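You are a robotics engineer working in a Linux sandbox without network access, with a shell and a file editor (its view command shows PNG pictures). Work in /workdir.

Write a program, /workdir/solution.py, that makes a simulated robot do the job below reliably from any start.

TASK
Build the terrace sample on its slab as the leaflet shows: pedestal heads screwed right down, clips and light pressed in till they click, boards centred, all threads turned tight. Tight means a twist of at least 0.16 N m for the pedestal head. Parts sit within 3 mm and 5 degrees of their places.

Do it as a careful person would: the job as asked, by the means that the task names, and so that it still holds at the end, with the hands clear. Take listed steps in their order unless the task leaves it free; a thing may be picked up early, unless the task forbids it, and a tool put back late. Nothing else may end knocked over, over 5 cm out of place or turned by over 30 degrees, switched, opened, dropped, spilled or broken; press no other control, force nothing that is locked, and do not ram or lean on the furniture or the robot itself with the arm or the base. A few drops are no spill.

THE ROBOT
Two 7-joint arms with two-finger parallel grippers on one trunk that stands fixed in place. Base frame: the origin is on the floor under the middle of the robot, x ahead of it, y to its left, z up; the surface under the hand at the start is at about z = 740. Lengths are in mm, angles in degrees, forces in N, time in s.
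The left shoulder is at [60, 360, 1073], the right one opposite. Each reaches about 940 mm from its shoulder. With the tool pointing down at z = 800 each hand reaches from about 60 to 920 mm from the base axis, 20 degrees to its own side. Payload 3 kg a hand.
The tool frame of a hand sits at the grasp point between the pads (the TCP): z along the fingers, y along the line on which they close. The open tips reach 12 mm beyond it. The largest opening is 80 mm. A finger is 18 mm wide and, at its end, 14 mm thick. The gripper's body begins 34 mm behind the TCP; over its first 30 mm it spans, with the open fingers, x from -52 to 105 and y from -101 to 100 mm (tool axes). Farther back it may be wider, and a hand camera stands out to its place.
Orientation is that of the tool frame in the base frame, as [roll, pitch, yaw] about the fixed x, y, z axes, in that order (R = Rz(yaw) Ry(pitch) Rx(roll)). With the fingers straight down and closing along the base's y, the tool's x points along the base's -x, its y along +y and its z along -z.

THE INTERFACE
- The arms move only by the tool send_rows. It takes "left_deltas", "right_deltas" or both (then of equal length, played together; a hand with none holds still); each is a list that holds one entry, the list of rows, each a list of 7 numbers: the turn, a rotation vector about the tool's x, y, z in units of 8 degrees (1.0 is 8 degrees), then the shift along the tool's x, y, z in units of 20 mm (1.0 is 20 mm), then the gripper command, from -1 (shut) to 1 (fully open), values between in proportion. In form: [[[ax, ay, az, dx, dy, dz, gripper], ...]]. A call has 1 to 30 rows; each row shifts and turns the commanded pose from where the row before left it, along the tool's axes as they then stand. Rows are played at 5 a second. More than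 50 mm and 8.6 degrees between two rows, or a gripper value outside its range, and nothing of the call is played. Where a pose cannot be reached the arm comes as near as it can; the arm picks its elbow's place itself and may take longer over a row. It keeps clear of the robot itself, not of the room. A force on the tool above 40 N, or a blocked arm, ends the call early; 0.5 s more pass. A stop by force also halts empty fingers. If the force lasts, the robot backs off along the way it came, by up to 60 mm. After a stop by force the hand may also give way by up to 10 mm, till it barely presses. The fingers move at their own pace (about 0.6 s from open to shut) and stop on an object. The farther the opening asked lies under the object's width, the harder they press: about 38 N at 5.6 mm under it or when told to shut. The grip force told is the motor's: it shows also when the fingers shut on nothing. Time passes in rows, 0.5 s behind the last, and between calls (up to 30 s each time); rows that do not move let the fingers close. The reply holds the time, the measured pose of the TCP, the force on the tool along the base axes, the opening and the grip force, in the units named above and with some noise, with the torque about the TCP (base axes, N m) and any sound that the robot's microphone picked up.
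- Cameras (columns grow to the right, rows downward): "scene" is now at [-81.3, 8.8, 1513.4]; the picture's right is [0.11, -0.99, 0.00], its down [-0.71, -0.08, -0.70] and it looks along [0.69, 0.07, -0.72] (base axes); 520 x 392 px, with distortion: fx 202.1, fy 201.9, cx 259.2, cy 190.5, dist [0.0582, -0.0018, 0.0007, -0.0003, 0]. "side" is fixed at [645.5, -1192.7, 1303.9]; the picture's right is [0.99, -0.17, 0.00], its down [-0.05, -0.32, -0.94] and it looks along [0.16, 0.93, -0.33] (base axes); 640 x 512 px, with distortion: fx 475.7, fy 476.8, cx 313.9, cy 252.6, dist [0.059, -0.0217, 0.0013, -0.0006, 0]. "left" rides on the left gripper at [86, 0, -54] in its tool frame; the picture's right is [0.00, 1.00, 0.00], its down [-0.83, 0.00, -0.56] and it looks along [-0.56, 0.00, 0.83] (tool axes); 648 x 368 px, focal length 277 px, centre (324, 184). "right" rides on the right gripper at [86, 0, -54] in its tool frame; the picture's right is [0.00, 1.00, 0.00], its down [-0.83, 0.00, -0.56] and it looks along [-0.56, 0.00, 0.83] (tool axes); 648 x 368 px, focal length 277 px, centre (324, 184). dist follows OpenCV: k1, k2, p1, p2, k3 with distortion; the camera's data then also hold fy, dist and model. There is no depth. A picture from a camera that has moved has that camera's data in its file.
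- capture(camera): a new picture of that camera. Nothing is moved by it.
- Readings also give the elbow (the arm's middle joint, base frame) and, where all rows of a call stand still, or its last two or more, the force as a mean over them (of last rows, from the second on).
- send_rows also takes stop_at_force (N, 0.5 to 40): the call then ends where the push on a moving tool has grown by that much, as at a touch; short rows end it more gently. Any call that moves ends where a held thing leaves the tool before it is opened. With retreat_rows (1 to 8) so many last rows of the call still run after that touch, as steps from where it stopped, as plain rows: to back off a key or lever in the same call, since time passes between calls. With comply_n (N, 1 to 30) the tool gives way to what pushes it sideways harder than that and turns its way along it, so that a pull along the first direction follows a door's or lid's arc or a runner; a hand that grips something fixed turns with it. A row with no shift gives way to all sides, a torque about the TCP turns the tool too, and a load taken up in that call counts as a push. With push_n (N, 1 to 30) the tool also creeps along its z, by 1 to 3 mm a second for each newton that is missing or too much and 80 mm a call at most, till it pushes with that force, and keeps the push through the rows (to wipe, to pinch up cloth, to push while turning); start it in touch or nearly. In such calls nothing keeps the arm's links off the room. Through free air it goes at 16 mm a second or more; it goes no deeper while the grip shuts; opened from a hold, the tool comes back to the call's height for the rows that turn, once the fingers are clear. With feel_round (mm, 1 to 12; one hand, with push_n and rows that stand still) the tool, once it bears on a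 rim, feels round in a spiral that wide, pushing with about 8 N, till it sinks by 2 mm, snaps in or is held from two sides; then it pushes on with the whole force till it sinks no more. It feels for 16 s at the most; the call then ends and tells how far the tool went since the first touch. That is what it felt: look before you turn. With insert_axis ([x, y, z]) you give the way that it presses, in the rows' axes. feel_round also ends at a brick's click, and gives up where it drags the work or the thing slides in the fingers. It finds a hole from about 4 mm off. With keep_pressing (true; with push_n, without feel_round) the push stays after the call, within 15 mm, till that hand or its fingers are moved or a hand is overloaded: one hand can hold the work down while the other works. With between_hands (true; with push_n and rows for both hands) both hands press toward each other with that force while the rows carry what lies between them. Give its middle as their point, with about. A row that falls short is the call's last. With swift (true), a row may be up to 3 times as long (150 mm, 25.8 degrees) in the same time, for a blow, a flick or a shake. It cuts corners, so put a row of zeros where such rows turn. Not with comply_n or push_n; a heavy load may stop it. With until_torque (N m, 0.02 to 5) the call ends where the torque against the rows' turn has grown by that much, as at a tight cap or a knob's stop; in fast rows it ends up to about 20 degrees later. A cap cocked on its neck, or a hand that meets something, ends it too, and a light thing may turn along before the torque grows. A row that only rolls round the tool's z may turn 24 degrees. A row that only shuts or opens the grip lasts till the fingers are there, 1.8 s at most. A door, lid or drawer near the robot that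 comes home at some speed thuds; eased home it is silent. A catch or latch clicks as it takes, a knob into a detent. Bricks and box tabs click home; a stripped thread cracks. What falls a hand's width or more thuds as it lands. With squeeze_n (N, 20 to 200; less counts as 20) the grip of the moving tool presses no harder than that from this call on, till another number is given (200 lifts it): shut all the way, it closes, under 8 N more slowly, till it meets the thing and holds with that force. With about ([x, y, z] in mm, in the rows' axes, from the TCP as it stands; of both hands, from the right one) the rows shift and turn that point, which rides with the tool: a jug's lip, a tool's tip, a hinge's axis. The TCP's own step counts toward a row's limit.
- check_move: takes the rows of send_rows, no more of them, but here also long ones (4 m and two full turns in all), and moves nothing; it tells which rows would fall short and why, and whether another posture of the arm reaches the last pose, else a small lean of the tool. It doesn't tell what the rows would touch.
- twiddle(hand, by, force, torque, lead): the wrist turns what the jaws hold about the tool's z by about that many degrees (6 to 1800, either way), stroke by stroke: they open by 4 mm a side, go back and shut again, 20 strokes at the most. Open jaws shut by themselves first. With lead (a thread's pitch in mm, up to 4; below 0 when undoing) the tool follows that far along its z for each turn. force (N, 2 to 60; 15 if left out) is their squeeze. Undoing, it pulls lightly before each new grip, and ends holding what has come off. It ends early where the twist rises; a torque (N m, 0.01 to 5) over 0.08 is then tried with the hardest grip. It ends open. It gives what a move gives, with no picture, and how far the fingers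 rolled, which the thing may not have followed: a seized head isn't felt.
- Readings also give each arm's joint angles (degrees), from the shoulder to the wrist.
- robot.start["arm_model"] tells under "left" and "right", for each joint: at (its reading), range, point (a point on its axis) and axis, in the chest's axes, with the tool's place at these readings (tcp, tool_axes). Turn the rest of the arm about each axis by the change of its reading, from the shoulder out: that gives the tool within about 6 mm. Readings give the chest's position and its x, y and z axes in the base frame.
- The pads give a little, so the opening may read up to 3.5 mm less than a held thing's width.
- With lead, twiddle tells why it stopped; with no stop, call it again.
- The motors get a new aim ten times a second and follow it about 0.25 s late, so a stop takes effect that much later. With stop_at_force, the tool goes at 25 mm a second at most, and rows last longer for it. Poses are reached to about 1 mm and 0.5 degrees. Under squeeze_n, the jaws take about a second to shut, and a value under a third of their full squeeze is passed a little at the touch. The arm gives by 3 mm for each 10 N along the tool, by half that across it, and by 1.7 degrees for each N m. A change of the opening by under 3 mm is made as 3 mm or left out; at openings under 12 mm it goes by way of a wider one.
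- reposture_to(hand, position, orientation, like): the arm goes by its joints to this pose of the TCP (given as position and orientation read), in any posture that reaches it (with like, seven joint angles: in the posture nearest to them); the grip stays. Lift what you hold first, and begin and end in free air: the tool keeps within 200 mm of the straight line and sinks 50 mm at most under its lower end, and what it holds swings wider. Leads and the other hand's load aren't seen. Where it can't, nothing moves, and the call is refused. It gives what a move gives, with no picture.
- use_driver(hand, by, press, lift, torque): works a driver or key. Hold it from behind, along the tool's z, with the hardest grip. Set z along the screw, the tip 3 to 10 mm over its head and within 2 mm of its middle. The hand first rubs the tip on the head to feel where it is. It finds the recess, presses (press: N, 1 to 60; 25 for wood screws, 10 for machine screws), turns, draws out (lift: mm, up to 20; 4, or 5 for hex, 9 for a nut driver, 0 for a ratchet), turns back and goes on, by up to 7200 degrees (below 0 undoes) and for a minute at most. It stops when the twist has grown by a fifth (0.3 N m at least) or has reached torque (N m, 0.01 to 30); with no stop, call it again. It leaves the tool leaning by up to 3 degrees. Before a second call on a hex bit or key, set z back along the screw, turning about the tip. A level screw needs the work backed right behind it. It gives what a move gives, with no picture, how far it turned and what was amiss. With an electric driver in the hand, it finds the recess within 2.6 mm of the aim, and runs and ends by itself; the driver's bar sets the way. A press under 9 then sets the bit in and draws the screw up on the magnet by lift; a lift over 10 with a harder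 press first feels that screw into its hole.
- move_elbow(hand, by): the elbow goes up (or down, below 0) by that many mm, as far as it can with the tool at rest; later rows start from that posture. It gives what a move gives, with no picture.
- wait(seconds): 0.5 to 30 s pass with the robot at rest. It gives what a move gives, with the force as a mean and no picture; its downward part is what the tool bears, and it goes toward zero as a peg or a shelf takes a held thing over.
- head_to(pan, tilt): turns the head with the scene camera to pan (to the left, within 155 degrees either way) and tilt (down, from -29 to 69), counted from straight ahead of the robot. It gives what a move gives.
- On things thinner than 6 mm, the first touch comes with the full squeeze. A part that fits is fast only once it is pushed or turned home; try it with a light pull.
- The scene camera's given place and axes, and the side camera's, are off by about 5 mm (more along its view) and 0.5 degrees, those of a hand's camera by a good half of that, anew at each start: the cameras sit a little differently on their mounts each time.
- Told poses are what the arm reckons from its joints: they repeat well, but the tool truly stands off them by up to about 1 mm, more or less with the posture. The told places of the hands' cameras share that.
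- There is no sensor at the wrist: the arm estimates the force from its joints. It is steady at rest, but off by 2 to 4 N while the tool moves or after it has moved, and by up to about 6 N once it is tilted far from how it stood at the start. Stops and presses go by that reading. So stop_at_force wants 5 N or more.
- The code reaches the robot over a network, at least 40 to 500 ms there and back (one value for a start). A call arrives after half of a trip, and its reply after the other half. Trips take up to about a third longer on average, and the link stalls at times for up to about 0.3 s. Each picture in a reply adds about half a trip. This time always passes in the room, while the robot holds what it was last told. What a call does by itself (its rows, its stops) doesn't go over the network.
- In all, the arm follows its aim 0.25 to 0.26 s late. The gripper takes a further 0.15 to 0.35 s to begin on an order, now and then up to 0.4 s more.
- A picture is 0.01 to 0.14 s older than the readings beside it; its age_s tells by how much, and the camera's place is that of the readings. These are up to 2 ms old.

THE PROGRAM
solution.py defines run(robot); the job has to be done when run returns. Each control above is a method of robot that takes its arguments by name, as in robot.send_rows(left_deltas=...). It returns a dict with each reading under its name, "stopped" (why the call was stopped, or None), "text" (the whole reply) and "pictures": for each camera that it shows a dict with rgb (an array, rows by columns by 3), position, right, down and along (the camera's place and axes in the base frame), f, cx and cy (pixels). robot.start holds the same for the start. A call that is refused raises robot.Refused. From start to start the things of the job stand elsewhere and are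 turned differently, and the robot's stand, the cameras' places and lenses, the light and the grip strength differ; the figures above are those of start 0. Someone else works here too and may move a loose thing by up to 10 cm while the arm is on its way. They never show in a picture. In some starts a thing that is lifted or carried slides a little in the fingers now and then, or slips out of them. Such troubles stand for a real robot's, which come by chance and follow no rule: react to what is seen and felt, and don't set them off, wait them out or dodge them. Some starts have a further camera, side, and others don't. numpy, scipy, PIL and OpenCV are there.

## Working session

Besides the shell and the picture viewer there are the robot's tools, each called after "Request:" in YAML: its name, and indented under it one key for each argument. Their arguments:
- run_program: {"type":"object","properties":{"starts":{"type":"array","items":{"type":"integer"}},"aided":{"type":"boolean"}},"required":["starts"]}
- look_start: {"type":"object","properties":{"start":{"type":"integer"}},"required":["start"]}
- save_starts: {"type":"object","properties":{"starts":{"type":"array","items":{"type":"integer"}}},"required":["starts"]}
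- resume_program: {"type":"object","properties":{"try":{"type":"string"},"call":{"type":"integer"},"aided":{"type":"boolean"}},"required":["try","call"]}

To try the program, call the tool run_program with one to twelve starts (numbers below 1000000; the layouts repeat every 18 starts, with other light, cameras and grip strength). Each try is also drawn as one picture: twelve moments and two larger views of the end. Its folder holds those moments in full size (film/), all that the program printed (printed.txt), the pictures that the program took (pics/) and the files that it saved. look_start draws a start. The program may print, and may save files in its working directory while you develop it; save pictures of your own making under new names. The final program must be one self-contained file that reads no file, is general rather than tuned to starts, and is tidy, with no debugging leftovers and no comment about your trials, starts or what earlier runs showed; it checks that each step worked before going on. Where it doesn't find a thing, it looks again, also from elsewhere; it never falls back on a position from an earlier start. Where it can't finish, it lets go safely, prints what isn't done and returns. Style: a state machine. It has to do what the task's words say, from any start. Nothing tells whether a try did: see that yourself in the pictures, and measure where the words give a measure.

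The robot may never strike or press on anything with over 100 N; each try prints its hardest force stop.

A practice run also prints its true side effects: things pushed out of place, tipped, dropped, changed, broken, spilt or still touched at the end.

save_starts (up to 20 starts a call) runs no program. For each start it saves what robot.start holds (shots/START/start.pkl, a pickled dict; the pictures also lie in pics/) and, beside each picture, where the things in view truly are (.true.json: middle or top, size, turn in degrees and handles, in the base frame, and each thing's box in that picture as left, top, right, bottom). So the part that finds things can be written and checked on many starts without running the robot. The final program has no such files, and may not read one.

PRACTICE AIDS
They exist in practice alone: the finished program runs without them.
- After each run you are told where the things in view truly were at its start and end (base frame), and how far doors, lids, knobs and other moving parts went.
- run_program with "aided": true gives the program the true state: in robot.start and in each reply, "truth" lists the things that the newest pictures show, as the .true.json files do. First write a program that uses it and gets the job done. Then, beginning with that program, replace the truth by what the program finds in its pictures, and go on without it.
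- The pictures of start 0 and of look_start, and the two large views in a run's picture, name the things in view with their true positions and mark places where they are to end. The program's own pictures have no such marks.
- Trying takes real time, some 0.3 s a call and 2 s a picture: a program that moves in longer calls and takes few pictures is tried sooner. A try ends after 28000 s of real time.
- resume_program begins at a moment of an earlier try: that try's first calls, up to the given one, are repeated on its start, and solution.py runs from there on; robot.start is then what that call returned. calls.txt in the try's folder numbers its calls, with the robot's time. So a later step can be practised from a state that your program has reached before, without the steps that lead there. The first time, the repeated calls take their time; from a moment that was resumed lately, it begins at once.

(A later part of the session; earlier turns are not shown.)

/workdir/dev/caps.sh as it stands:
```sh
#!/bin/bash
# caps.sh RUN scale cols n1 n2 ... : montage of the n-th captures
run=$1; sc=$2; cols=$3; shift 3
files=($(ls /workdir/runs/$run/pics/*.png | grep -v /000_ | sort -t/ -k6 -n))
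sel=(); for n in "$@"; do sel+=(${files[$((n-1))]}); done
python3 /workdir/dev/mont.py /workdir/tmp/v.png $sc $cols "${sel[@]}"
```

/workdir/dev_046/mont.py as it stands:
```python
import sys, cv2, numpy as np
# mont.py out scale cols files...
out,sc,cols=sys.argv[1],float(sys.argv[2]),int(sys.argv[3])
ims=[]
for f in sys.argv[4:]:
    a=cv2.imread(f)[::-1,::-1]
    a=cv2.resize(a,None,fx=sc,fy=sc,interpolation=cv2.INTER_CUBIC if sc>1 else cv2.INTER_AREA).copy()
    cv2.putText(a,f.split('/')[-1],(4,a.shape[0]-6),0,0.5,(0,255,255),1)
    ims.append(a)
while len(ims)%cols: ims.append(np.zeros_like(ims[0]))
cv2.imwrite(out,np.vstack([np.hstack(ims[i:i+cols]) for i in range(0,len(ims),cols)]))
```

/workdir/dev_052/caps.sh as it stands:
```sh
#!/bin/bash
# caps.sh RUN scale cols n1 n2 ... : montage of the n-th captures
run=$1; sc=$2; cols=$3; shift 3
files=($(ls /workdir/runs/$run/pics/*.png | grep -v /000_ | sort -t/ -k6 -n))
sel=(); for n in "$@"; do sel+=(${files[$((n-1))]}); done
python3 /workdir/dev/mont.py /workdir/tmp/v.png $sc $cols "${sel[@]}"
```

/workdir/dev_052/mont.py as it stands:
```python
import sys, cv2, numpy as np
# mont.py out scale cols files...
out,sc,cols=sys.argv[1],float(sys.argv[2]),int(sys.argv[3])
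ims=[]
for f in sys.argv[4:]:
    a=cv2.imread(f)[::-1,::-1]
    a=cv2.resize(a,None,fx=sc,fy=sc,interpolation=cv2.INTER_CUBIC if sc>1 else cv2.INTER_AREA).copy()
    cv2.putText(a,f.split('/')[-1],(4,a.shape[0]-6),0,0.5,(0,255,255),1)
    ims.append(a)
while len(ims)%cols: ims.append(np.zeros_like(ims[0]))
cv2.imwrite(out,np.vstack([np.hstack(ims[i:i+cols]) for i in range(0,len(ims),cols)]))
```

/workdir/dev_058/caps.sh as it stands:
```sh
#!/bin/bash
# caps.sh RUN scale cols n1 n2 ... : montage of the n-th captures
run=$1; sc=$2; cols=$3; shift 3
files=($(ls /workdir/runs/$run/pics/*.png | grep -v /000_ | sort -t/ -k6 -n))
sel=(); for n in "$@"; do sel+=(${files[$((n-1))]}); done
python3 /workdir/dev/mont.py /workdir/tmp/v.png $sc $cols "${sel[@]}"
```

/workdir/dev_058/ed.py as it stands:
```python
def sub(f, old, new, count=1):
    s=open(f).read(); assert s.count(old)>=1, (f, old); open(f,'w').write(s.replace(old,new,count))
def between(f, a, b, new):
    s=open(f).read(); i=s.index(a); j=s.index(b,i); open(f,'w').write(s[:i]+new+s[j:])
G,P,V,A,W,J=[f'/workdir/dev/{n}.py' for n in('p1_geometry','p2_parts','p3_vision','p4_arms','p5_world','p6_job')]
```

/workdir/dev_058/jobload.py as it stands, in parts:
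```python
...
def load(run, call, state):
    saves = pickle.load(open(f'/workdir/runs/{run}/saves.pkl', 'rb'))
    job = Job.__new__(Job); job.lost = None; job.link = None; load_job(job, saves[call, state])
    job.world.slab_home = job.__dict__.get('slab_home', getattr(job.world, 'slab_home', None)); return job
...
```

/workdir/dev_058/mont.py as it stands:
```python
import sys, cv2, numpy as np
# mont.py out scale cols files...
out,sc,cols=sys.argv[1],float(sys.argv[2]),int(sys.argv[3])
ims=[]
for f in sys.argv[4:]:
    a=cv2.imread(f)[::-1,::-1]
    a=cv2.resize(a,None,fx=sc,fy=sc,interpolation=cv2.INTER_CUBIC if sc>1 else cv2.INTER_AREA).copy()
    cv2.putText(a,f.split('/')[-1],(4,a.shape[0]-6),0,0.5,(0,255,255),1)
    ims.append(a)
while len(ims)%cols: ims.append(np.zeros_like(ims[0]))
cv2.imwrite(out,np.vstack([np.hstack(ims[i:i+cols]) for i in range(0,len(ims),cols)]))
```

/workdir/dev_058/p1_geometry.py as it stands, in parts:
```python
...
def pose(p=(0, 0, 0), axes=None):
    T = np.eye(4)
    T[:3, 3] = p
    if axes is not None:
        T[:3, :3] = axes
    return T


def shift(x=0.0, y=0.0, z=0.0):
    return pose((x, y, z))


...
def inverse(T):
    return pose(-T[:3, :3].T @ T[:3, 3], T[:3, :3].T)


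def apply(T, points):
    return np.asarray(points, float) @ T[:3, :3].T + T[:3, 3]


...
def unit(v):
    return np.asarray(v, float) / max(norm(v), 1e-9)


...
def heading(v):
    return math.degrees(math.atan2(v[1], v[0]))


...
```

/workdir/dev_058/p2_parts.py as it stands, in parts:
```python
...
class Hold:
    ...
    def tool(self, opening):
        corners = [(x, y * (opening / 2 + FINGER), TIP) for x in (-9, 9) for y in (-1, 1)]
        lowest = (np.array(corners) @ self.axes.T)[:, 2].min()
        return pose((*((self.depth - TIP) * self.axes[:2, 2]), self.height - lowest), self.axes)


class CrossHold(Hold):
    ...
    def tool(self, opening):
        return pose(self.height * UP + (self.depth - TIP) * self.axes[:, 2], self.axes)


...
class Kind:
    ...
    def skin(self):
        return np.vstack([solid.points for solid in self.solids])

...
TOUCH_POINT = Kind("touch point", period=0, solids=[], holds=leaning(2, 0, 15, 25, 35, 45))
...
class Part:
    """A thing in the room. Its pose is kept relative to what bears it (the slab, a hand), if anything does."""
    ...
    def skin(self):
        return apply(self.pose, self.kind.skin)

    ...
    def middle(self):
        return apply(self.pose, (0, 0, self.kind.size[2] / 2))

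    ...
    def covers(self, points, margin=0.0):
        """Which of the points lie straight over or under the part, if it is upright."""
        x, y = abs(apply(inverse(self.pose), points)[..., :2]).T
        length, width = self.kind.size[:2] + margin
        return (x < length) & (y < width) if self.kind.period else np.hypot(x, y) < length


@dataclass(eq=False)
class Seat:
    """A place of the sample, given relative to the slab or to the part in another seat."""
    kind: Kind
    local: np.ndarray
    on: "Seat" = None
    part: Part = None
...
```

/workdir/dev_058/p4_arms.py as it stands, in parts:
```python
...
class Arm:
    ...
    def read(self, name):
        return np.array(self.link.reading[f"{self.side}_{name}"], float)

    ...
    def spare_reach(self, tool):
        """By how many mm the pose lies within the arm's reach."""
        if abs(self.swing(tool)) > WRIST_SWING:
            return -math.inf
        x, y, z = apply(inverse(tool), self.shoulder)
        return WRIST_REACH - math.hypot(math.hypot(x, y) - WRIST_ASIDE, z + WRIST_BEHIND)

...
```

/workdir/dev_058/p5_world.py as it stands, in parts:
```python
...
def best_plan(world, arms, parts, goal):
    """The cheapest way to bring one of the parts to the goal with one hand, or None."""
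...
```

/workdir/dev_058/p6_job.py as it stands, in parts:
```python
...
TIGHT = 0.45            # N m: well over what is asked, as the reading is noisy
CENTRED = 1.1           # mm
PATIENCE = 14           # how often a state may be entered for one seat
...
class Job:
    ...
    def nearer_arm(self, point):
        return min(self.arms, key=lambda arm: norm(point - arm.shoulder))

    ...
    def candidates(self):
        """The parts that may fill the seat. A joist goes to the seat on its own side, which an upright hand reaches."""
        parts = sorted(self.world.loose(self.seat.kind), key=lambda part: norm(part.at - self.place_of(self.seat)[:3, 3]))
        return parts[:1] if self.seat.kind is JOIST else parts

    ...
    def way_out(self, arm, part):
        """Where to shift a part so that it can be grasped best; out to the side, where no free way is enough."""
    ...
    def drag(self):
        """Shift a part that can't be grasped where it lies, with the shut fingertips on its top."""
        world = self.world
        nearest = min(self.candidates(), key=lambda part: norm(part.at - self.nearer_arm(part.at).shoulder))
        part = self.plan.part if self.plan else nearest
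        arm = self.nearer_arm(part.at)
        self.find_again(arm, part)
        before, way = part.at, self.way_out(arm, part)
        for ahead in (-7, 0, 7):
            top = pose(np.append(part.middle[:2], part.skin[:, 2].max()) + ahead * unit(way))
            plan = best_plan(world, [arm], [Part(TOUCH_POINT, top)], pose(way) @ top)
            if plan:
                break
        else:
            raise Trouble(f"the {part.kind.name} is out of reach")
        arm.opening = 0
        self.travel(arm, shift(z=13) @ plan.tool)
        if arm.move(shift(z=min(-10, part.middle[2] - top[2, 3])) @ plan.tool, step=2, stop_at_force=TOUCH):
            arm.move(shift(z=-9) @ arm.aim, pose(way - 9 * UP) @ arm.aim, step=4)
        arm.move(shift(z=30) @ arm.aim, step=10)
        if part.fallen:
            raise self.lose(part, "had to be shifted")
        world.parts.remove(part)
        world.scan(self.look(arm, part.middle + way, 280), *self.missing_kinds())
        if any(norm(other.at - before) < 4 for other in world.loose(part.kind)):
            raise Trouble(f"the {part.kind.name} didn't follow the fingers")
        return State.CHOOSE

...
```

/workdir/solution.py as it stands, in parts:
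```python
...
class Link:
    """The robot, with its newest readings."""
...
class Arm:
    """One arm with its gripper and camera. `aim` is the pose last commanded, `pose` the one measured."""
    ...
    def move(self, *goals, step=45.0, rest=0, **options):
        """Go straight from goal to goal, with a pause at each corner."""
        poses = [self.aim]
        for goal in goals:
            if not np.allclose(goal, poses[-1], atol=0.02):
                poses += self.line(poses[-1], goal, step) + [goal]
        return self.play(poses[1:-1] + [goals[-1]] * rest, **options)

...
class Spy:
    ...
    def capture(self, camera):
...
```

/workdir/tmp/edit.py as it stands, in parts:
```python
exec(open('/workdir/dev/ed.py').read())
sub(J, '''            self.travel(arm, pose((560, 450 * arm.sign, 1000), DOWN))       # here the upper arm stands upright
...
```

```bash
cd /workdir && python3 - <<'EOF'
exec(open('/workdir/dev/ed.py').read())
sub(J, '''        before, way = part.at, self.way_out(arm, part)
        for ahead in (-7, 0, 7):
            top = pose(np.append(part.middle[:2], part.skin[:, 2].max()) + ahead * unit(way))
            plan = best_plan(world, [arm], [Part(TOUCH_POINT, top)], pose(way) @ top)
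''', '''        before, way = part.at, self.way_out(arm, part)
        for top in part.drag_points(way):
            plan = best_plan(world, [arm], [Part(TOUCH_POINT, top)], pose(way) @ top)
''')
sub(P, '''        return (x < length) & (y < width) if self.kind.period else np.hypot(x, y) < length
''', '''        return (x < length) & (y < width) if self.kind.period else np.hypot(x, y) < length

    def drag_points(self, way):
        """Where on its top it may be pressed to drag it that way. The farther behind its middle, the less it tips."""
        spots = ((12, 7, 2), (0, 40, -40, 75, -75)) if self.kind.period else ((7, 0, -7), (0,))
        for behind, along in itertools.product(*spots):
            x, y, _ = self.middle + along * self.pose[:3, 0] - behind * unit(way)
            yield shift(x, y, self.skin[:, 2].max())
''')
sub(J, 'CENTRED = 1.1 ', 'CENTRED = 0.9 ')
EOF
grep -n "DRAG" runs/059_start274/log.txt runs/059_start275/log.txt runs/052_start256/log.txt runs/040_start238/log.txt runs/040_start239/log.txt | cut -c1-250; sed -n 1,40p dev/p1_geometry.py | grep -n "def shift" -A3; cat dev/build.py
```

```text
runs/059_start274/log.txt:68:[311] t542 CHOOSE>DRAG cpu0.0
runs/059_start274/log.txt:69:[311] t568 DRAG>CHOOSE cpu1.3 | slab [669.5  81.2 740.1] err [0.5 0.2 0.6] dyaw 0.1 tilt 0.0/0
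runs/059_start275/log.txt:66:[291] t558 CHOOSE>DRAG cpu0.0
runs/059_start275/log.txt:67:[291] t583 DRAG>CHOOSE cpu1.3 | slab [683.2  56.6 738.9] err [ 0.2  0.6 -0.6] dyaw -0.4 tilt 0.0/0
runs/052_start256/log.txt:68:[311] t545 CHOOSE>DRAG cpu0.0
runs/052_start256/log.txt:69:[311] t570 DRAG>CHOOSE cpu1.0 | slab [669.2  82.5 739. ] err [-0.8 -0.5 -0.5] dyaw -0.1 tilt 0.0/0
runs/040_start238/log.txt:76:[338] t617 CHOOSE>DRAG cpu0.0
runs/040_start238/log.txt:77:[338] t643 DRAG>CHOOSE cpu1.3 | slab [671.3  83.4 739.1] (no truth)
runs/040_start239/log.txt:62:[288] t538 CHOOSE>DRAG cpu0.0
runs/040_start239/log.txt:63:[288] t563 DRAG>CHOOSE cpu1.6 | slab [680.   56.5 738.8] (no truth)
33:def shift(x=0.0, y=0.0, z=0.0):
34-    return pose((x, y, z))
35-
36-
import os, sys, glob, pickle, zlib, base64
# build.py final | dev [STOP expression] | resume RUN CALL STATE [STOP expression]
src = ''.join(open(f).read() for f in sorted(glob.glob('/workdir/dev/p[0-9]_*.py')))
mode = sys.argv[1]; out = '/workdir/solution.py'
if mode != 'final':
    resume = None; rest = sys.argv[2:]
    if mode == 'resume':
        saves = pickle.load(open(f'/workdir/runs/{rest[0]}/saves.pkl', 'rb')); key = int(rest[1]), rest[2]
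        resume = base64.b64encode(zlib.compress(pickle.dumps((*key, saves[key])))).decode(); rest = rest[3:]
    src += open('/workdir/dev/w_log.py').read() + f'\nDROPS = {os.environ.get("DROPS", "{}")}\nRESUME = {resume!r}\nSTOP = lambda job, state: {rest[0] if rest else False}\n'
    if mode == 'mock': out = '/workdir/tmp/mock_solution.py'
open(out, 'w').write(src); print(out, len(src.splitlines()), 'lines')
```

```bash
cd /workdir && python3 - <<'EOF'
exec(open('/workdir/dev/jobload.py').read())
for run, call in (('059_start274',311),('059_start275',291)):
    job = load(run, call, 'DRAG'); w = job.world
    part = job.candidates()[0]; arm = job.nearer_arm(part.at); p0 = part.pose
    print(run, part.at, heading(part.pose[:3,0]), w.slab_home[:3,3])
    for dx in (-3, 0, 3, 6, 10, 15):
        part.pose = shift(dx) @ p0
        way = job.way_out(arm, part)
        for top in part.drag_points(way):
            plan = best_plan(w, [arm], [Part(TOUCH_POINT, top)], pose(way) @ top)
            if plan: break
        print(dx, way, plan and (apply(inverse(part.pose), top[:3,3]), plan.hold.pitch, plan.turn, round(arm.spare_reach(plan.tool),1), plan.tool[:3,3]))
EOF
```

```text
059_start274 [ 932.4 -217.3  740.7] -74.49143948651191 [740.1  82.3 740.7]
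-3 [-44.   -9.4   0. ] (array([ 0.7, 12. , 24.1]), 45, np.int64(180), 2.1, array([ 936.2, -214.8,  781.7]))
0 [-44.   -9.4   0. ] (array([-39.3,  12. ,  24.1]), 45, np.int64(180), 2.2, array([ 928.5, -176.3,  781.7]))
3 [-68.5 -14.5   0. ] (array([-74.3,  12. ,  24.1]), 45, np.int64(180), 0.4, array([ 922.2, -142.5,  781.7]))
6 [-68.5 -14.5   0. ] (array([-39.6,   7. ,  24.1]), 45, np.int64(180), 1.4, array([ 929.6, -177.3,  781.7]))
10 [-68.5 -14.4   0. ] (array([-39.9,   2. ,  24.1]), 45, np.int64(180), 2.4, array([ 928.7, -178.4,  781.7]))
15 [-68.5 -14.4   0. ] None
059_start275 [941.4 368.2 739.6] 53.76724783216004 [737.1  57.8 739.6]
-3 [-45.   -1.7   0. ] (array([-32.6,  -9.4,  24.1]), -25, np.int64(0), 2.0, array([923.8, 336.4, 780.4]))
0 [-45.   -1.7   0. ] (array([-32.6,  -9.4,  24.1]), 45, np.int64(195), 22.7, array([924.9, 335.1, 780.6]))
3 [-45.   -1.6   0. ] (array([-32.6,  -9.4,  24.1]), 45, np.int64(195), 19.8, array([927.9, 335.1, 780.6]))
6 [-44.9  -2.5   0. ] (array([-32.4,  -9.3,  24.1]), -35, np.int64(345), 8.4, array([931.8, 337.7, 780.7]))
10 [-44.9  -2.5   0. ] (array([-32.4,  -9.3,  24.1]), -35, np.int64(0), 6.4, array([935.7, 336.6, 780.7]))
15 [-53.2  45.5   0. ] (array([-40.9, -12. ,  24.1]), 35, np.int64(180), 4.1, array([937.8, 328.1, 780.7]))
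```

```bash
cd /workdir && python3 dev/build.py resume 059_start274 311 DRAG "job.seat.kind is CLIP"
```

```text
/workdir/solution.py 2086 lines
```

Request:
resume_program:
  try: "059_start274"
  call: 311
  aided: true

```text
start 274: the program ran to its end; ended at 1673 s after 475 calls; force stops 0; side effects: none; picture: runs/060_start274/film.png
truly, at the start (base frame, mm): pedestal slab middle [740.0, 82.0, 766.0], turned -87.0 degrees; joist pad middle [721.0, -293.0, 744.0], turned -93.0 degrees; joist pad middle [590.0, -385.0, 744.0], turned -94.0 degrees; joist pad middle [780.0, -290.0, 744.0], turned -90.0 degrees; joist pad middle [668.0, -393.0, 744.0], turned -84.0 degrees; aluminium joist middle [857.0, 349.0, 752.0], turned -8.0 degrees; aluminium joist middle [931.0, -218.0, 752.0], turned 16.0 degrees; reeded teak board middle [584.0, 406.0, 750.0], turned -92.0 degrees; drilled teak board middle [770.0, 370.0, 750.0], turned -90.0 degrees; reeded teak board middle [686.0, 388.0, 750.0], turned -89.0 degrees; pedestal head middle [702.0, -142.0, 766.0], turned -85.0 degrees; pedestal head middle [704.0, -221.0, 766.0], turned -98.0 degrees; pedestal head middle [787.0, -137.0, 766.0], turned -86.0 degrees; pedestal head middle [789.0, -223.0, 766.0], turned -94.0 degrees; board clip middle [571.0, -155.0, 754.0], turned -87.0 degrees; board clip middle [574.0, -203.0, 754.0], turned -87.0 degrees
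truly, at the end (base frame, mm): pedestal slab middle [669.0, 81.0, 766.0], turned -88.0 degrees; joist pad middle [578.0, 157.0, 807.0], turned -61.0 degrees; joist pad middle [584.0, -2.0, 807.0], turned -77.0 degrees; joist pad middle [754.0, 165.0, 807.0], turned -58.0 degrees; joist pad middle [760.0, 4.0, 807.0], turned -52.0 degrees; aluminium joist middle [667.0, 160.0, 823.0], turned 92.0 degrees; aluminium joist middle [925.0, -217.0, 758.0], turned 15.0 degrees; reeded teak board middle [584.0, 406.0, 750.0], turned -92.0 degrees; drilled teak board middle [770.0, 370.0, 750.0], turned -90.0 degrees; reeded teak board middle [686.0, 388.0, 750.0], turned -89.0 degrees; pedestal head middle [755.0, 164.0, 804.0], turned -56.0 degrees; pedestal head middle [579.0, 158.0, 804.0], turned -53.0 degrees; pedestal head middle [584.0, -2.0, 804.0], turned -56.0 degrees; pedestal head middle [760.0, 4.0, 804.0], turned -65.0 degrees; board clip middle [571.0, -155.0, 754.0], turned -87.0 degrees; board clip middle [574.0, -203.0, 754.0], turned -87.0 degrees
29 log lines; last: [784] t1673 PARK>DONE cpu0.0
FIND_FALLEN: no joist is to be seen
FIND_FALLEN: no joist is to be seen
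FIND_FALLEN: no joist is to be seen
Not done: joist, clip, clip, clip, clip, clip, clip, board, board, drilled board, light
```

```bash
cd /workdir && head -12 runs/060_start274/log.txt | cut -c1-250; grep -E " DRAG |fit joist" runs/060_start274/log2.txt | cut -c1-230 | head -50; ls runs/060_start274/pics | head -20; dev/caps.sh 060_start274 1 2 1 2 3 4
```

```text
[311] t568 DRAG>CHOOSE cpu1.4 | slab [669.5  81.2 740.1] err [0.5 0.2 0.6] dyaw 0.1 tilt 0.0/0
[320] t568 CHOOSE>DRAG cpu0.0
[320] t593 DRAG>CHOOSE cpu1.6 | slab [669.5  81.2 740.1] err [0.5 0.2 0.6] dyaw 0.1 tilt 0.0/0
[328] t593 CHOOSE>SEARCH cpu0.0
    ~ 344 move_elbow [561.0, 450.1, 998.8] [74, -10, -83, 131, -12, 52, -1] 
    ~ 345 reposture_to [560.9, 450.0, 998.8] [18, -2, -28, 131, -1, 50, -10] 
[328] t650 SEARCH>FIND_FALLEN cpu9.9 | slab [669.5  81.2 740.1] err [0.5 0.2 0.6] dyaw 0.1 tilt 0.0/0 slab[669  81 740] holder[ 598 -235  739] clip[ 624 -246  752] clip[ 576 -249  752] clip[ 573 -201  752] clip[ 622 -198  752] clip[ 571 -154  752] cl
    ~ 448 move_elbow [559.2, 449.5, 1002.9] [98, 6, -109, 132, 8, 51, -16] 
    ~ 449 reposture_to [559.4, 449.4, 1003.4] [-2, -2, -8, 132, -1, 50, -10] 
FIND_FALLEN: no joist is to be seen
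[353] t955 FIND_FALLEN>RECOVER cpu46.7 | slab [670.   80.9 740.7] err [ 1.  -0.1  1.2] dyaw 0.1 tilt 0.0/0
[480] t957 RECOVER>CHOOSE cpu0.0
  312 DRAG t545.2 l n9 [452.0, 479.5, 1000.4] [-179.8, -0.5, -180.0] F[-0.6, -1.6, 0.7] Tz0.05 w46.5 J[22, -23, -39, 149, -18, 52, -3] 
  313 DRAG t549.3 r n17 [906.2, -280.2, 910.1] [-165.0, -1.8, -74.3] F[0.5, -0.3, 1.2] Tz0.18 w54.3 J[0, 65, 11, 44, -10, 57, -98] 
      fit joist at [ 932.4 -217.3  740.7] moved [-0.  -1.1 -0. ] [ 0.  0. -0.] 292/294=0.99 L0.98
      fit joist at [ 930.6 -210.6  740.7] moved [ 6.9 -1.1 -0. ] [ 0.  0. -0.] 292/294=0.99 L0.98
      fit joist at [ 934.3 -224.1  740.7] moved [ 1.4 -1.2 -0. ] [ 0.  0. -0.] 240/303=0.79 L0.40
      fit joist at [ 928.7 -203.8  740.7] moved [ 5.3 -1.2 -0. ] [ 0.  0. -0.] 235/285=0.82 L0.39
      fit joist at [ 936.2 -230.8  740.7] moved [-5.6 -1.2 -0. ] [ 0.  0. -0.] 242/304=0.80 L0.42
  315 DRAG t553.5 r n15 [936.7, -212.6, 794.7] [-180.0, -44.9, 0.3] F[0.0, -0.8, 1.2] Tz0.3 w0.0 J[6, 81, 5, 44, -38, 13, -142] 
  316 DRAG t556.4 r n13 [937.3, -212.7, 778.9] [180.0, -45.0, 0.3] F[-0.4, 0.3, 2.9] Tz0.37 w0.0 J[6, 85, 6, 39, -37, 14, -144] ['stopped in row 11 (right hand): the force on the tool changed by as much as was asked; the commanded
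  317 DRAG t560.2 r n16 [892.8, -222.8, 769.9] [-179.9, -45.0, 0.3] F[2.2, -0.6, 2.1] Tz0.34 w0.0 J[11, 72, -8, 64, -43, 0, -126] 
  318 DRAG t561.3 r n3 [892.4, -222.8, 799.4] [180.0, -44.9, 0.3] F[0.3, -0.6, 2.3] Tz0.12 w0.0 J[10, 67, -7, 68, -44, 1, -126] 
  319 DRAG t567.9 r n30 [815.6, -236.2, 930.2] [-179.8, 0.1, -170.6] F[0.9, 0.0, 0.6] Tz0.19 w0.0 J[15, 49, -9, 65, 7, 66, -3] 
      fit joist at [ 942.  -210.   740.7] moved [ 1.8 -0.4  0. ] [ 0.   0.  -0.7] 268/275=0.97 L0.82
      fit joist at [ 939.5 -203.5  740.7] moved [-0.3 -0.2  0. ] [ 0.   0.  -0.7] 216/277=0.78 L0.34
      fit joist at [ 944.5 -216.5  740.7] moved [ 3.4 -0.4  0. ] [ 0.   0.  -0.7] 220/275=0.80 L0.48
      fit joist at [ 937.  -196.9  740.7] moved [ 2.2 -0.2  0. ] [ 0.   0.  -0.7] 206/277=0.74 L0.18
      fit joist at [ 947.  -223.1  740.7] moved [-3.5 -0.4  0. ] [ 0.   0.  -0.7] 220/275=0.80 L0.48
      fit joist at [ 918.  -220.   740.7] moved [-1.4 -1.6 -0. ] [ 0.   0.  -0.8] 134/288=0.47 L0.22
      fit joist at [ 915.5 -213.5  740.7] moved [-2.1 -1.5 -0. ] [ 0.   0.  -0.8] 135/289=0.47 L0.31
      fit joist at [ 920.5 -226.5  740.7] moved [-2.4 -1.7 -0. ] [ 0.   0.  -0.8] 139/286=0.49 L0.28
      fit joist at [ 913.  -206.9  740.7] moved [-1.5 -1.4 -0. ] [ 0.   0.  -0.8] 126/290=0.43 L0.11
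      fit joist at [ 923.  -233.1  740.7] moved [-1.1 -1.8 -0. ] [ 0.   0.  -0.8] 133/286=0.47 L0.24
      fit joist at [ 968.  -204.   740.7] moved [-1.5  0.6  0. ] [ 0.   0.  -0.6] 106/224=0.47 L0.06
      fit joist at [ 965.5 -197.5  740.7] moved [5.3 0.6 0. ] [ 0.   0.  -0.6] 106/223=0.48 L0.06
      fit joist at [ 970.5 -210.5  740.7] moved [0.  0.5 0. ] [ 0.   0.  -0.6] 100/222=0.45 L0.00
      fit joist at [ 963.  -190.9  740.7] moved [4.9 0.7 0. ] [ 0.   0.  -0.6] 101/220=0.46 L0.03
      fit joist at [ 973.  -217.1  740.7] moved [0.  0.5 0. ] [ 0.   0.  -0.6] 96/216=0.44 L0.00
  321 DRAG t573.0 r n17 [906.2, -275.6, 908.1] [-160.4, -3.7, -70.1] F[0.0, -0.5, 1.5] Tz0.1 w0.0 J[1, 60, 7, 55, -6, 45, -103] 
      fit joist at [ 942.3 -211.8  740.7] moved [ 0.1  0.5 -0. ] [0. 0. 0.] 274/277=0.99 L1.00
      fit joist at [ 939.9 -205.3  740.7] moved [-1.1  0.5 -0. ] [0. 0. 0.] 221/259=0.85 L0.39
      fit joist at [ 944.7 -218.4  740.7] moved [-6.7  0.5 -0. ] [0. 0. 0.] 278/278=1.00 L1.00
      fit joist at [ 937.5 -198.7  740.7] moved [ 0.9  0.5 -0. ] [0. 0. 0.] 203/247=0.82 L0.10
      fit joist at [ 947.2 -225.   740.7] moved [-3.8  0.5  0. ] [0. 0. 0.] 230/301=0.76 L0.20
  323 DRAG t577.2 r n14 [916.5, -137.9, 794.5] [179.6, -45.0, 0.8] F[0.4, -0.7, 1.6] Tz0.22 w0.0 J[15, 78, -3, 47, -35, 13, -134] 
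  324 DRAG t580.2 r n13 [917.3, -138.5, 779.7] [179.5, -45.1, 0.8] F[0.6, -1.3, 2.0] Tz0.29 w0.0 J[15, 82, -3, 43, -35, 13, -134] ['stopped in row 12 (right hand): the force on the tool changed by as much as was asked; the command
  325 DRAG t585.2 r n22 [847.8, -152.6, 769.7] [179.6, -45.1, 0.8] F[0.6, -1.3, 1.7] Tz0.18 w0.0 J[27, 68, -23, 75, -42, -5, -112] 
  326 DRAG t586.3 r n3 [847.7, -153.1, 799.2] [179.5, -45.0, 0.9] F[1.2, -0.7, 1.8] Tz0.15 w0.0 J[26, 63, -21, 78, -43, -4, -113] 
  327 DRAG t592.9 r n30 [802.0, -235.7, 929.5] [-179.7, 0.1, -170.3] F[0.3, 0.5, 0.9] Tz0.12 w0.0 J[20, 47, -15, 71, 12, 64, -6] 
      fit joist at [ 908.  -218.   740.7] moved [ 0.5  1.  -0. ] [ 0.   0.  -0.2] 137/286=0.48 L0.44
      fit joist at [ 906.2 -211.2  740.7] moved [-0.6  0.9 -0. ] [0.  0.  0.1] 118/286=0.41 L0.25
      fit joist at [ 909.8 -224.8  740.7] moved [-1.9  0.8 -0. ] [ 0.   0.  -0.5] 127/286=0.44 L0.36
      fit joist at [ 904.4 -204.5  740.7] moved [ 1.3  1.2 -0. ] [ 0.   0.  -0.2] 117/286=0.41 L0.14
      fit joist at [ 911.6 -231.5  740.7] moved [-0.7  0.5 -0. ] [ 0.   0.  -0.8] 113/285=0.40 L0.23
      fit joist at [ 934.  -220.   740.7] moved [ 1.7  0.3 -0. ] [ 0.   0.  -0.4] 166/275=0.60 L0.20
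      fit joist at [ 932.2 -213.2  740.7] moved [-0.1  0.3 -0. ] [ 0.   0.  -0.4] 168/276=0.61 L0.14
      fit joist at [ 935.8 -226.8  740.7] moved [ 3.6  0.2 -0. ] [ 0.   0.  -0.3] 156/274=0.57 L0.11
      fit joist at [ 930.4 -206.5  740.7] moved [ 4.   0.3 -0. ] [ 0.   0.  -0.4] 164/275=0.60 L0.12
      fit joist at [ 937.6 -233.5  740.7] moved [ 0.8  0.2 -0. ] [ 0.   0.  -0.4] 155/274=0.57 L0.17
      fit joist at [ 884.  -226.   740.7] moved [ 0.4 -0.3 -0. ] [ 0.   0.  -0.3] 117/299=0.39 L0.08
      fit joist at [ 882.2 -219.2  740.7] moved [ 1.4 -0.2 -0. ] [ 0.   0.  -0.3] 117/298=0.39 L0.06
356_left.json
356_left.png
359_right.json
359_right.png
366_right.json
366_right.png
368_right.json
368_right.png
375_right.json
375_right.png
377_right.json
377_right.png
380_left.json
380_left.png
382_left.json
382_left.png
386_right.json
386_right.png
388_right.json
388_right.png
```

View /workdir/tmp/v.png

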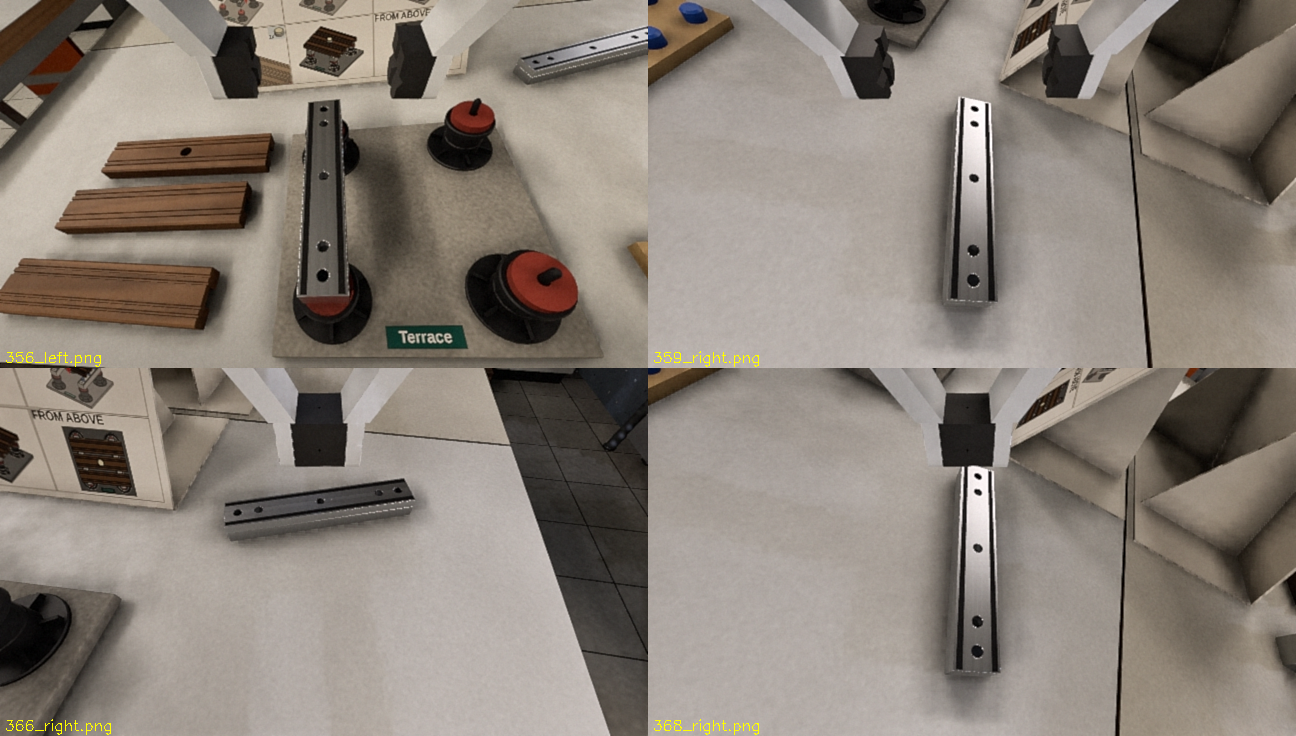

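```bash
cd /workdir && for r in 022_start108 022_start112 022_start113 026_start120 038_start202 040_start238 040_start239 052_start256 052_start257 059_start274 059_start275; do echo $r; awk '/^DRAG/{f=1} /^(SIGHT|SEARCH)/{f=0} f' runs/$r/log2.txt | grep -E "fit joist.*=(0\.9|1\.0).* L(0\.[789]|1)| DRAG .* 77[0-9]\.[0-9]\]" | cut -c1-110 | awk '/fit/{if(!s)print; s=1; next}{s=0; print}' | head -12; done; grep -h -A8 '"aluminium joist"' shots/4/pics/*scene*.true.json 2>/dev/null | head -20; python3 -c "
import pickle
rec = pickle.load(open('/workdir/runs/059_start274/shots.pkl','rb'))
print([t for t in rec[8]['truth'] if 'alu' in t['name']])"
```

```text
022_start108
      fit joist at [ 915.3 -247.3  740.1] moved [ 0.1  0.  -0. ] [ 0.  0. -0.] 293/294=1.00 L0.98
  303 DRAG t549.6 r n12 [918.7, -246.8, 779.2] [-180.0, -34.9, -0.2] F[0.2, -0.5, 1.5] Tz0.14 w0.0 ['stopped i
  304 DRAG t551.9 r n9 [901.3, -249.3, 778.9] [-179.9, -35.5, -0.4] F[3.1, -2.1, 11.4] Tz0.01 w0.0 
      fit joist at [ 896.  -248.   740.1] moved [ 1.8 -0.   0. ] [0.  0.  0.1] 303/304=1.00 L1.00
022_start112
      fit joist at [ 931.7 -217.6  740.8] moved [-0.6 -0.5 -0. ] [0. 0. 0.] 289/291=0.99 L0.98
  295 DRAG t561.5 r n12 [932.2, -216.1, 778.0] [180.0, -45.1, 0.1] F[-1.0, 1.4, 0.1] Tz-0.25 w0.0 ['stopped in
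  296 DRAG t564.7 r n13 [901.3, -221.2, 778.1] [-179.9, -45.4, 0.0] F[2.4, 1.6, 12.1] Tz-0.41 w0.0 
      fit joist at [ 900.  -220.   740.8] moved [2.3 0.3 0. ] [ 0.   0.  -0.2] 287/302=0.95 L0.80
  314 DRAG t602.5 r n12 [931.3, -215.6, 778.1] [-179.5, -45.0, -0.4] F[-1.0, 0.7, 1.4] Tz-0.02 w0.0 ['stopped 
  315 DRAG t605.7 r n13 [899.8, -220.3, 778.2] [-179.6, -45.7, -0.3] F[0.9, 0.1, 12.6] Tz-0.43 w0.0 
      fit joist at [ 896.  -220.   740.8] moved [2.5 0.  0. ] [ 0.   0.  -0.9] 289/305=0.95 L0.72
  333 DRAG t651.8 r n12 [920.9, -217.0, 778.3] [-179.9, -34.5, -0.2] F[-2.0, 0.8, 2.7] Tz-0.1 w0.0 ['stopped i
  334 DRAG t655.0 r n13 [890.3, -222.3, 778.2] [-179.9, -35.4, -0.2] F[3.8, 0.5, 13.4] Tz0.02 w0.0 
      fit joist at [ 886.  -222.   740.8] moved [ 0.  -0.3  0. ] [ 0.   0.  -1.1] 295/305=0.97 L0.89
022_start113
      fit joist at [940.4 367.8 740.5] moved [0.2 0.  0. ] [ 0.  0. -0.] 284/309=0.92 L0.98
  285 DRAG t552.9 l n12 [937.5, 367.7, 779.1] [180.0, 34.9, 179.9] F[0.6, 0.1, 1.8] Tz0.12 w0.0 ['stopped in r
  286 DRAG t556.2 l n13 [905.4, 368.2, 779.2] [179.9, 35.7, 179.9] F[4.8, -0.1, 11.9] Tz0.07 w0.0 
      fit joist at [910.  368.  740.5] moved [0.6 0.4 0. ] [ 0.  0. -1.] 286/288=0.99 L0.98
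026_start120
      fit joist at [ 898.  -222.3  739.9] moved [-0.   0.2 -0. ] [ 0.  0. -0.] 277/278=1.00 L1.00
  332 DRAG t632.8 r n12 [902.8, -221.9, 778.9] [-180.0, 25.2, -165.0] F[-1.1, -0.6, 0.5] Tz0.1 w0.0 ['stopped 
  333 DRAG t635.4 r n10 [885.6, -224.4, 778.7] [-180.0, 25.9, -165.0] F[3.6, 0.4, 8.9] Tz0.02 w0.0 
      fit joist at [ 878.  -224.   739.9] moved [ 0.7 -0.1  0. ] [0.  0.  1.2] 295/297=0.99 L0.97
038_start202
      fit joist at [ 931.3 -216.8  739.2] moved [ 0.4  0.1 -0. ] [0. 0. 0.] 280/288=0.97 L0.83
  309 DRAG t636.6 r n13 [935.6, -215.4, 778.5] [179.8, -45.3, 0.3] F[0.9, 2.6, -1.9] Tz0.08 w0.0 J[7, 84, 2, 4
  310 DRAG t640.6 r n16 [892.1, -224.3, 778.2] [180.0, -46.0, 0.1] F[3.0, 1.2, 12.1] Tz0.08 w0.0 J[13, 71, -12
      fit joist at [ 890.  -224.   739.1] moved [2.2 0.5 0. ] [ 0.   0.  -1.3] 285/301=0.95 L0.75
040_start238
      fit joist at [ 931.2 -217.3  739. ] moved [ 0.5  0.8 -0. ] [ 0.  0. -0.] 280/288=0.97 L0.84
  343 DRAG t631.8 r n13 [935.4, -215.8, 778.8] [179.9, -45.0, 0.2] F[1.3, 1.8, 3.0] Tz-0.74 w0.0 J[7, 83, 1, 4
  344 DRAG t635.6 r n16 [892.6, -225.7, 778.6] [179.9, -45.7, 0.3] F[2.4, 0.2, 14.0] Tz-0.58 w0.0 J[13, 70, -1
      fit joist at [ 890. -226.  739.] moved [ 1.1 -0.1  0. ] [0.  0.  0.3] 297/301=0.99 L0.92
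040_start239
      fit joist at [941.1 368.1 739.6] moved [ 0.5 -0.5  0. ] [0.  0.  0.1] 284/299=0.95 L0.91
  293 DRAG t555.6 l n13 [939.7, 370.0, 779.4] [-180.0, 35.3, -179.5] F[-0.8, 2.3, -0.1] Tz-0.01 w0.0 J[5, 80, 
  294 DRAG t559.5 l n16 [897.2, 367.8, 779.3] [-180.0, 36.0, -179.6] F[2.5, -0.2, 11.5] Tz0.07 w0.0 J[6, 68, -
      fit joist at [898.  370.  739.6] moved [-3.9  0.1  0. ] [ 0.   0.  -0.2] 286/288=0.99 L1.00
052_start256
      fit joist at [ 930.9 -217.6  739.6] moved [ 0.4  0.6 -0. ] [0.  0.  0.1] 284/286=0.99 L0.98
  316 DRAG t559.0 r n13 [933.6, -215.5, 778.9] [-179.8, -45.0, 0.1] F[3.1, -3.1, 3.3] Tz0.22 w0.0 J[6, 82, 4, 
  317 DRAG t562.8 r n16 [892.0, -225.8, 778.6] [-179.8, -45.7, 0.1] F[7.6, -3.7, 12.2] Tz0.08 w0.0 J[11, 70, -
      fit joist at [ 888.  -226.   739.6] moved [ 1.9 -0.2  0. ] [ 0.   0.  -1.3] 286/298=0.96 L0.83
052_start257
      fit joist at [941.3 367.9 739.5] moved [ 0.3 -0.4  0. ] [0. 0. 0.] 284/307=0.93 L0.98
  279 DRAG t531.1 l n13 [936.9, 368.4, 779.5] [179.8, 34.9, -179.9] F[1.5, -1.0, 0.6] Tz0.05 w0.0 J[5, 79, -10
  280 DRAG t535.0 l n16 [894.5, 367.6, 779.4] [179.8, 35.7, -179.9] F[4.2, -0.4, 10.7] Tz0.23 w0.0 J[5, 67, -6
      fit joist at [898.  366.  739.5] moved [1.2 0.4 0. ] [0.  0.  1.5] 280/286=0.98 L0.90
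059_start274
      fit joist at [ 932.4 -217.3  740.7] moved [ 0.3 -1.2 -0. ] [ 0.  0. -0.] 292/294=0.99 L0.98
  316 DRAG t556.6 r n13 [932.9, -214.4, 779.0] [179.6, -45.3, 0.7] F[-0.2, 0.2, 2.5] Tz0.29 w0.0 J[6, 82, 4, 4
  317 DRAG t560.4 r n16 [889.4, -223.7, 778.6] [180.0, -45.6, 0.6] F[3.2, 1.1, 14.1] Tz0.32 w0.0 J[12, 70, -10
      fit joist at [ 888.  -226.   740.7] moved [-0.1  0.1  0. ] [ 0.  0. -1.] 296/303=0.98 L0.86
059_start275
      fit joist at [941.4 368.2 739.6] moved [-0.2 -0.3  0. ] [0. 0. 0.] 292/309=0.94 L0.94
  296 DRAG t575.1 l n13 [935.3, 365.4, 779.5] [-179.9, 35.0, 179.9] F[-1.8, -1.3, -0.8] Tz0.06 w0.0 J[5, 78, -
  297 DRAG t579.0 l n16 [892.7, 364.5, 779.2] [-179.9, 35.9, 179.9] F[-3.9, -0.2, 13.8] Tz0.1 w0.0 J[5, 67, -6
      fit joist at [900.  366.  739.6] moved [1.1 0.5 0. ] [0.  0.  0.9] 277/284=0.98 L0.93
{"time_s": 0.0, "things": [{"name": "pedestal slab", "centre": [740.0, 82.0, 766.0], "size": [270.0, 270.0, 53.0], "yaw": -87.0, "tilt": 0, "foot_top_z": [740.0, 793.0], "box": [241, 207, 296, 260]}, {"name": "joist pad", "centre": [721.0, -293.0, 744.0], "size": [42.0, 40.0, 8.0], "yaw": -93.0, "tilt": 0, "foot_top_z": [740.0, 748.0], "box": [292, 291, 303, 302]}, {"name": "joist pad", "centre": [590.0, -385.0, 744.0], "size": [42.0, 40.0, 8.0], "yaw": -94.0, "tilt": 0, "foot_top_z": [740.0, 748.0], "box": [273, 327, 286, 341]}, {"name": "joist pad", "centre": [780.0, -290.0, 744.0], "size": [42.0, 40.0, 8.0], "yaw": -90.0, "tilt": 0, "foot_top_z": [740.0, 748.0], "box": [304, 284, 316, 295]}, {"name": "joist pad", "centre": [668.0, -393.0, 744.0], "size": [42.0, 40.0, 8.0], "yaw": -84.0, "tilt": 0, "foot_top_z": [740.0, 748.0], "box": [295, 319, 307, 332]}, {"name": "aluminium joist", "centre": [857.0, 349.0, 752.0], "size": [36.0, 204.0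, 24.0], "yaw": -8.0, "tilt": 0, "foot_top_z": [740.0, 764.0], "box": [244, 183, 262, 208]}, {"name": "aluminium joist", "centre": [931.0, -218.0, 752.0], "size": [36.0, 204.0, 24.0], "yaw": 16.0, "tilt": 0, "foot_top_z": [740.0, 764.0], "box": [307, 243, 354, 280]}, {"name": "reeded teak board", "centre": [584.0, 406.0, 750.0], "size": [240.0, 58.0, 21.0], "yaw": -92.0, "tilt": 0, "foot_top_z": [740.0, 761.0], "box": [190, 190, 204, 206]}, {"name": "drilled teak board", "centre": [770.0, 370.0, 750.0], "size": [240.0, 58.0, 21.0], "yaw": -90.0, "tilt": 0, "foot_top_z": [740.0, 761.0], "box": [225, 184, 251, 212]}, {"name": "reeded teak board", "centre": [686.0, 388.0, 750.0], "size": [240.0, 58.0, 21.0], "yaw": -89.0, "tilt": 0, "foot_top_z": [740.0, 761.0]}, {"name": "pedestal head", "centre": [702.0, -142.0, 766.0], "size": [52.0, 52.0, 53.0], "yaw": -85.0, "tilt": 0, "foot_top_z": [740.0, 793.0], "box": [266, 261, 279, 274]}, {"name": "pedestal head", "centre": [704.0, -221.0, 766.0], "size": [52.0, 52.0, 53.0], "yaw": -98.0, "tilt": 0, "foot_top_z": [740.0, 793.0], "box": [276, 274, 290, 289]}, {"name": "pedestal head", "centre": [787.0, -137.0, 766.0], "size": [52.0, 52.0, 53.0], "yaw": -86.0, "tilt": 0, "foot_top_z": [740.0, 793.0], "box": [284, 252, 296, 266]}, {"name": "pedestal head", "centre": [789.0, -223.0, 766.0], "size": [52.0, 52.0, 53.0], "yaw": -94.0, "tilt": 0, "foot_top_z": [740.0, 793.0], "box": [295, 267, 309, 280]}, {"name": "board clip", "centre": [571.0, -155.0, 754.0], "size": [18.0, 18.0, 20.0], "yaw": -87.0, "tilt": 0, "foot_top_z": [744.0, 764.0]}, {"name": "board clip", "centre": [574.0, -203.0, 754.0], "size": [18.0, 18.0, 20.0], "yaw": -87.0, "tilt": 0, "foot_top_z": [744.0, 764.0], "box": [249, 289, 253, 294]}]}
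[{'name': 'aluminium joist', 'centre': [857.0, 349.0, 752.0], 'size': [36.0, 204.0, 24.0], 'yaw': -8.0, 'tilt': 0, 'foot_top_z': [740.0, 764.0]}, {'name': 'aluminium joist', 'centre': [931.0, -218.0, 752.0], 'size': [36.0, 204.0, 24.0], 'yaw': 16.0, 'tilt': 0, 'foot_top_z': [740.0, 764.0]}]
```

```bash
cd /workdir && cat dev/p[1-5]_*.py > solution.py && cat >> solution.py <<'EOF'


def run(robot):
    np.set_printoptions(precision=1, suppress=True)
    link = Link(robot)
    arm = Arm.__new__(Arm); arm.link, arm.side, arm.sign = link, "right", -1
    arm.shoulder = np.array([60, -360, 1073.]); arm.aim, arm.opening, arm.load = arm.pose, 0, None
    def show(tag):
        r = robot.capture(camera="right")
        t = [(t['centre'], t['tilt'], t['yaw']) for t in r['truth'] if 'alu' in t['name'] and t['centre'][1] < 0]
        print(tag, arm.pose[:3, 3], arm.read("force"), t)
    show("touch")
    way = unit(np.array([-44, -9.4, 0]))
    arm.move(shift(z=-9) @ arm.aim, step=4, rest=1); show("down")
    for i in range(9):
        arm.move(pose(4 * way) @ arm.aim, step=4.1); show(i)
EOF
```

```text
(no output)
```

Request:
resume_program:
  try: "060_start274"
  call: 316
  aided: true

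```text
start 274: the program ran to its end; ended at 566 s after 21 calls; force stops 0; side effects: terrace joist1 is still touched; picture: runs/061_start274/film.png
truly, at the start (base frame, mm): pedestal slab middle [740.0, 82.0, 766.0], turned -87.0 degrees; joist pad middle [721.0, -293.0, 744.0], turned -93.0 degrees; joist pad middle [590.0, -385.0, 744.0], turned -94.0 degrees; joist pad middle [780.0, -290.0, 744.0], turned -90.0 degrees; joist pad middle [668.0, -393.0, 744.0], turned -84.0 degrees; aluminium joist middle [857.0, 349.0, 752.0], turned -8.0 degrees; aluminium joist middle [931.0, -218.0, 752.0], turned 16.0 degrees; reeded teak board middle [584.0, 406.0, 750.0], turned -92.0 degrees; drilled teak board middle [770.0, 370.0, 750.0], turned -90.0 degrees; reeded teak board middle [686.0, 388.0, 750.0], turned -89.0 degrees; pedestal head middle [702.0, -142.0, 766.0], turned -85.0 degrees; pedestal head middle [704.0, -221.0, 766.0], turned -98.0 degrees; pedestal head middle [787.0, -137.0, 766.0], turned -86.0 degrees; pedestal head middle [789.0, -223.0, 766.0], turned -94.0 degrees; board clip middle [571.0, -155.0, 754.0], turned -87.0 degrees; board clip middle [574.0, -203.0, 754.0], turned -87.0 degrees
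truly, at the end (base frame, mm): pedestal slab middle [669.0, 81.0, 766.0], turned -88.0 degrees; joist pad middle [578.0, 157.0, 807.0], turned -61.0 degrees; joist pad middle [584.0, -2.0, 807.0], turned -77.0 degrees; joist pad middle [760.0, 4.0, 807.0], turned -52.0 degrees; aluminium joist middle [667.0, 160.0, 823.0], turned 92.0 degrees; aluminium joist middle [928.0, -219.0, 758.0], turned 16.0 degrees; reeded teak board middle [584.0, 406.0, 750.0], turned -92.0 degrees; drilled teak board middle [770.0, 370.0, 750.0], turned -90.0 degrees; reeded teak board middle [686.0, 388.0, 750.0], turned -89.0 degrees; pedestal head middle [755.0, 164.0, 804.0], turned -56.0 degrees; pedestal head middle [579.0, 158.0, 804.0], turned -53.0 degrees; pedestal head middle [584.0, -2.0, 804.0], turned -56.0 degrees; pedestal head middle [760.0, 4.0, 804.0], turned -65.0 degrees; marker light middle [604.0, -303.0, 754.0], turned -87.0 degrees; clip holder middle [600.0, -233.0, 746.0], turned -87.0 degrees; terrace sample leaflet middle [1012.0, 168.0, 873.0], turned -89.0 degrees
touch [ 937.4 -212.8  778.9] [-0.4  0.3  2.9] [([932.0, -218.0, 752.0], 0, 16.0)]
down [ 938.9 -212.5  778.8] [-0.4 -1.1 13. ] [([934.0, -217.0, 752.0], 0, 16.0)]
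0 [ 935.1 -212.9  778.9] [-0.6 -0.6 12.8] [([934.0, -217.0, 752.0], 0, 16.0)]
1 [ 930.7 -214.5  778.9] [ 0.1 -0.2 12. ] [([934.0, -217.0, 752.0], 0, 16.0)]
2 [ 926.8 -214.9  778.9] [ 0.5  0.5 12.3] [([934.0, -217.0, 752.0], 0, 16.0)]
3 [ 922.7 -215.9  778.8] [ 0.5 -0.1 13.3] [([934.0, -217.0, 752.0], 0, 16.0)]
4 [ 919.  -216.7  778.8] [ 0.9 -0.1 13.3] [([934.0, -217.0, 752.0], 0, 16.0)]
5 [ 914.6 -217.6  778.6] [ 0.  -0.9 13.8] [([934.0, -217.0, 752.0], 0, 16.0)]
6 [ 910.9 -218.5  778.7] [ 2.6 -1.6 12.4] [([934.0, -217.0, 753.0], 3, 16.0)]
7 [ 906.  -219.7  778.2] [-0.6 -2.  14. ] [([931.0, -218.0, 756.0], 14, 16.0)]
8 [ 902.1 -221.   777.2] [-1.3 -2.2 12.1] [([928.0, -219.0, 758.0], 25, 16.0)]
```

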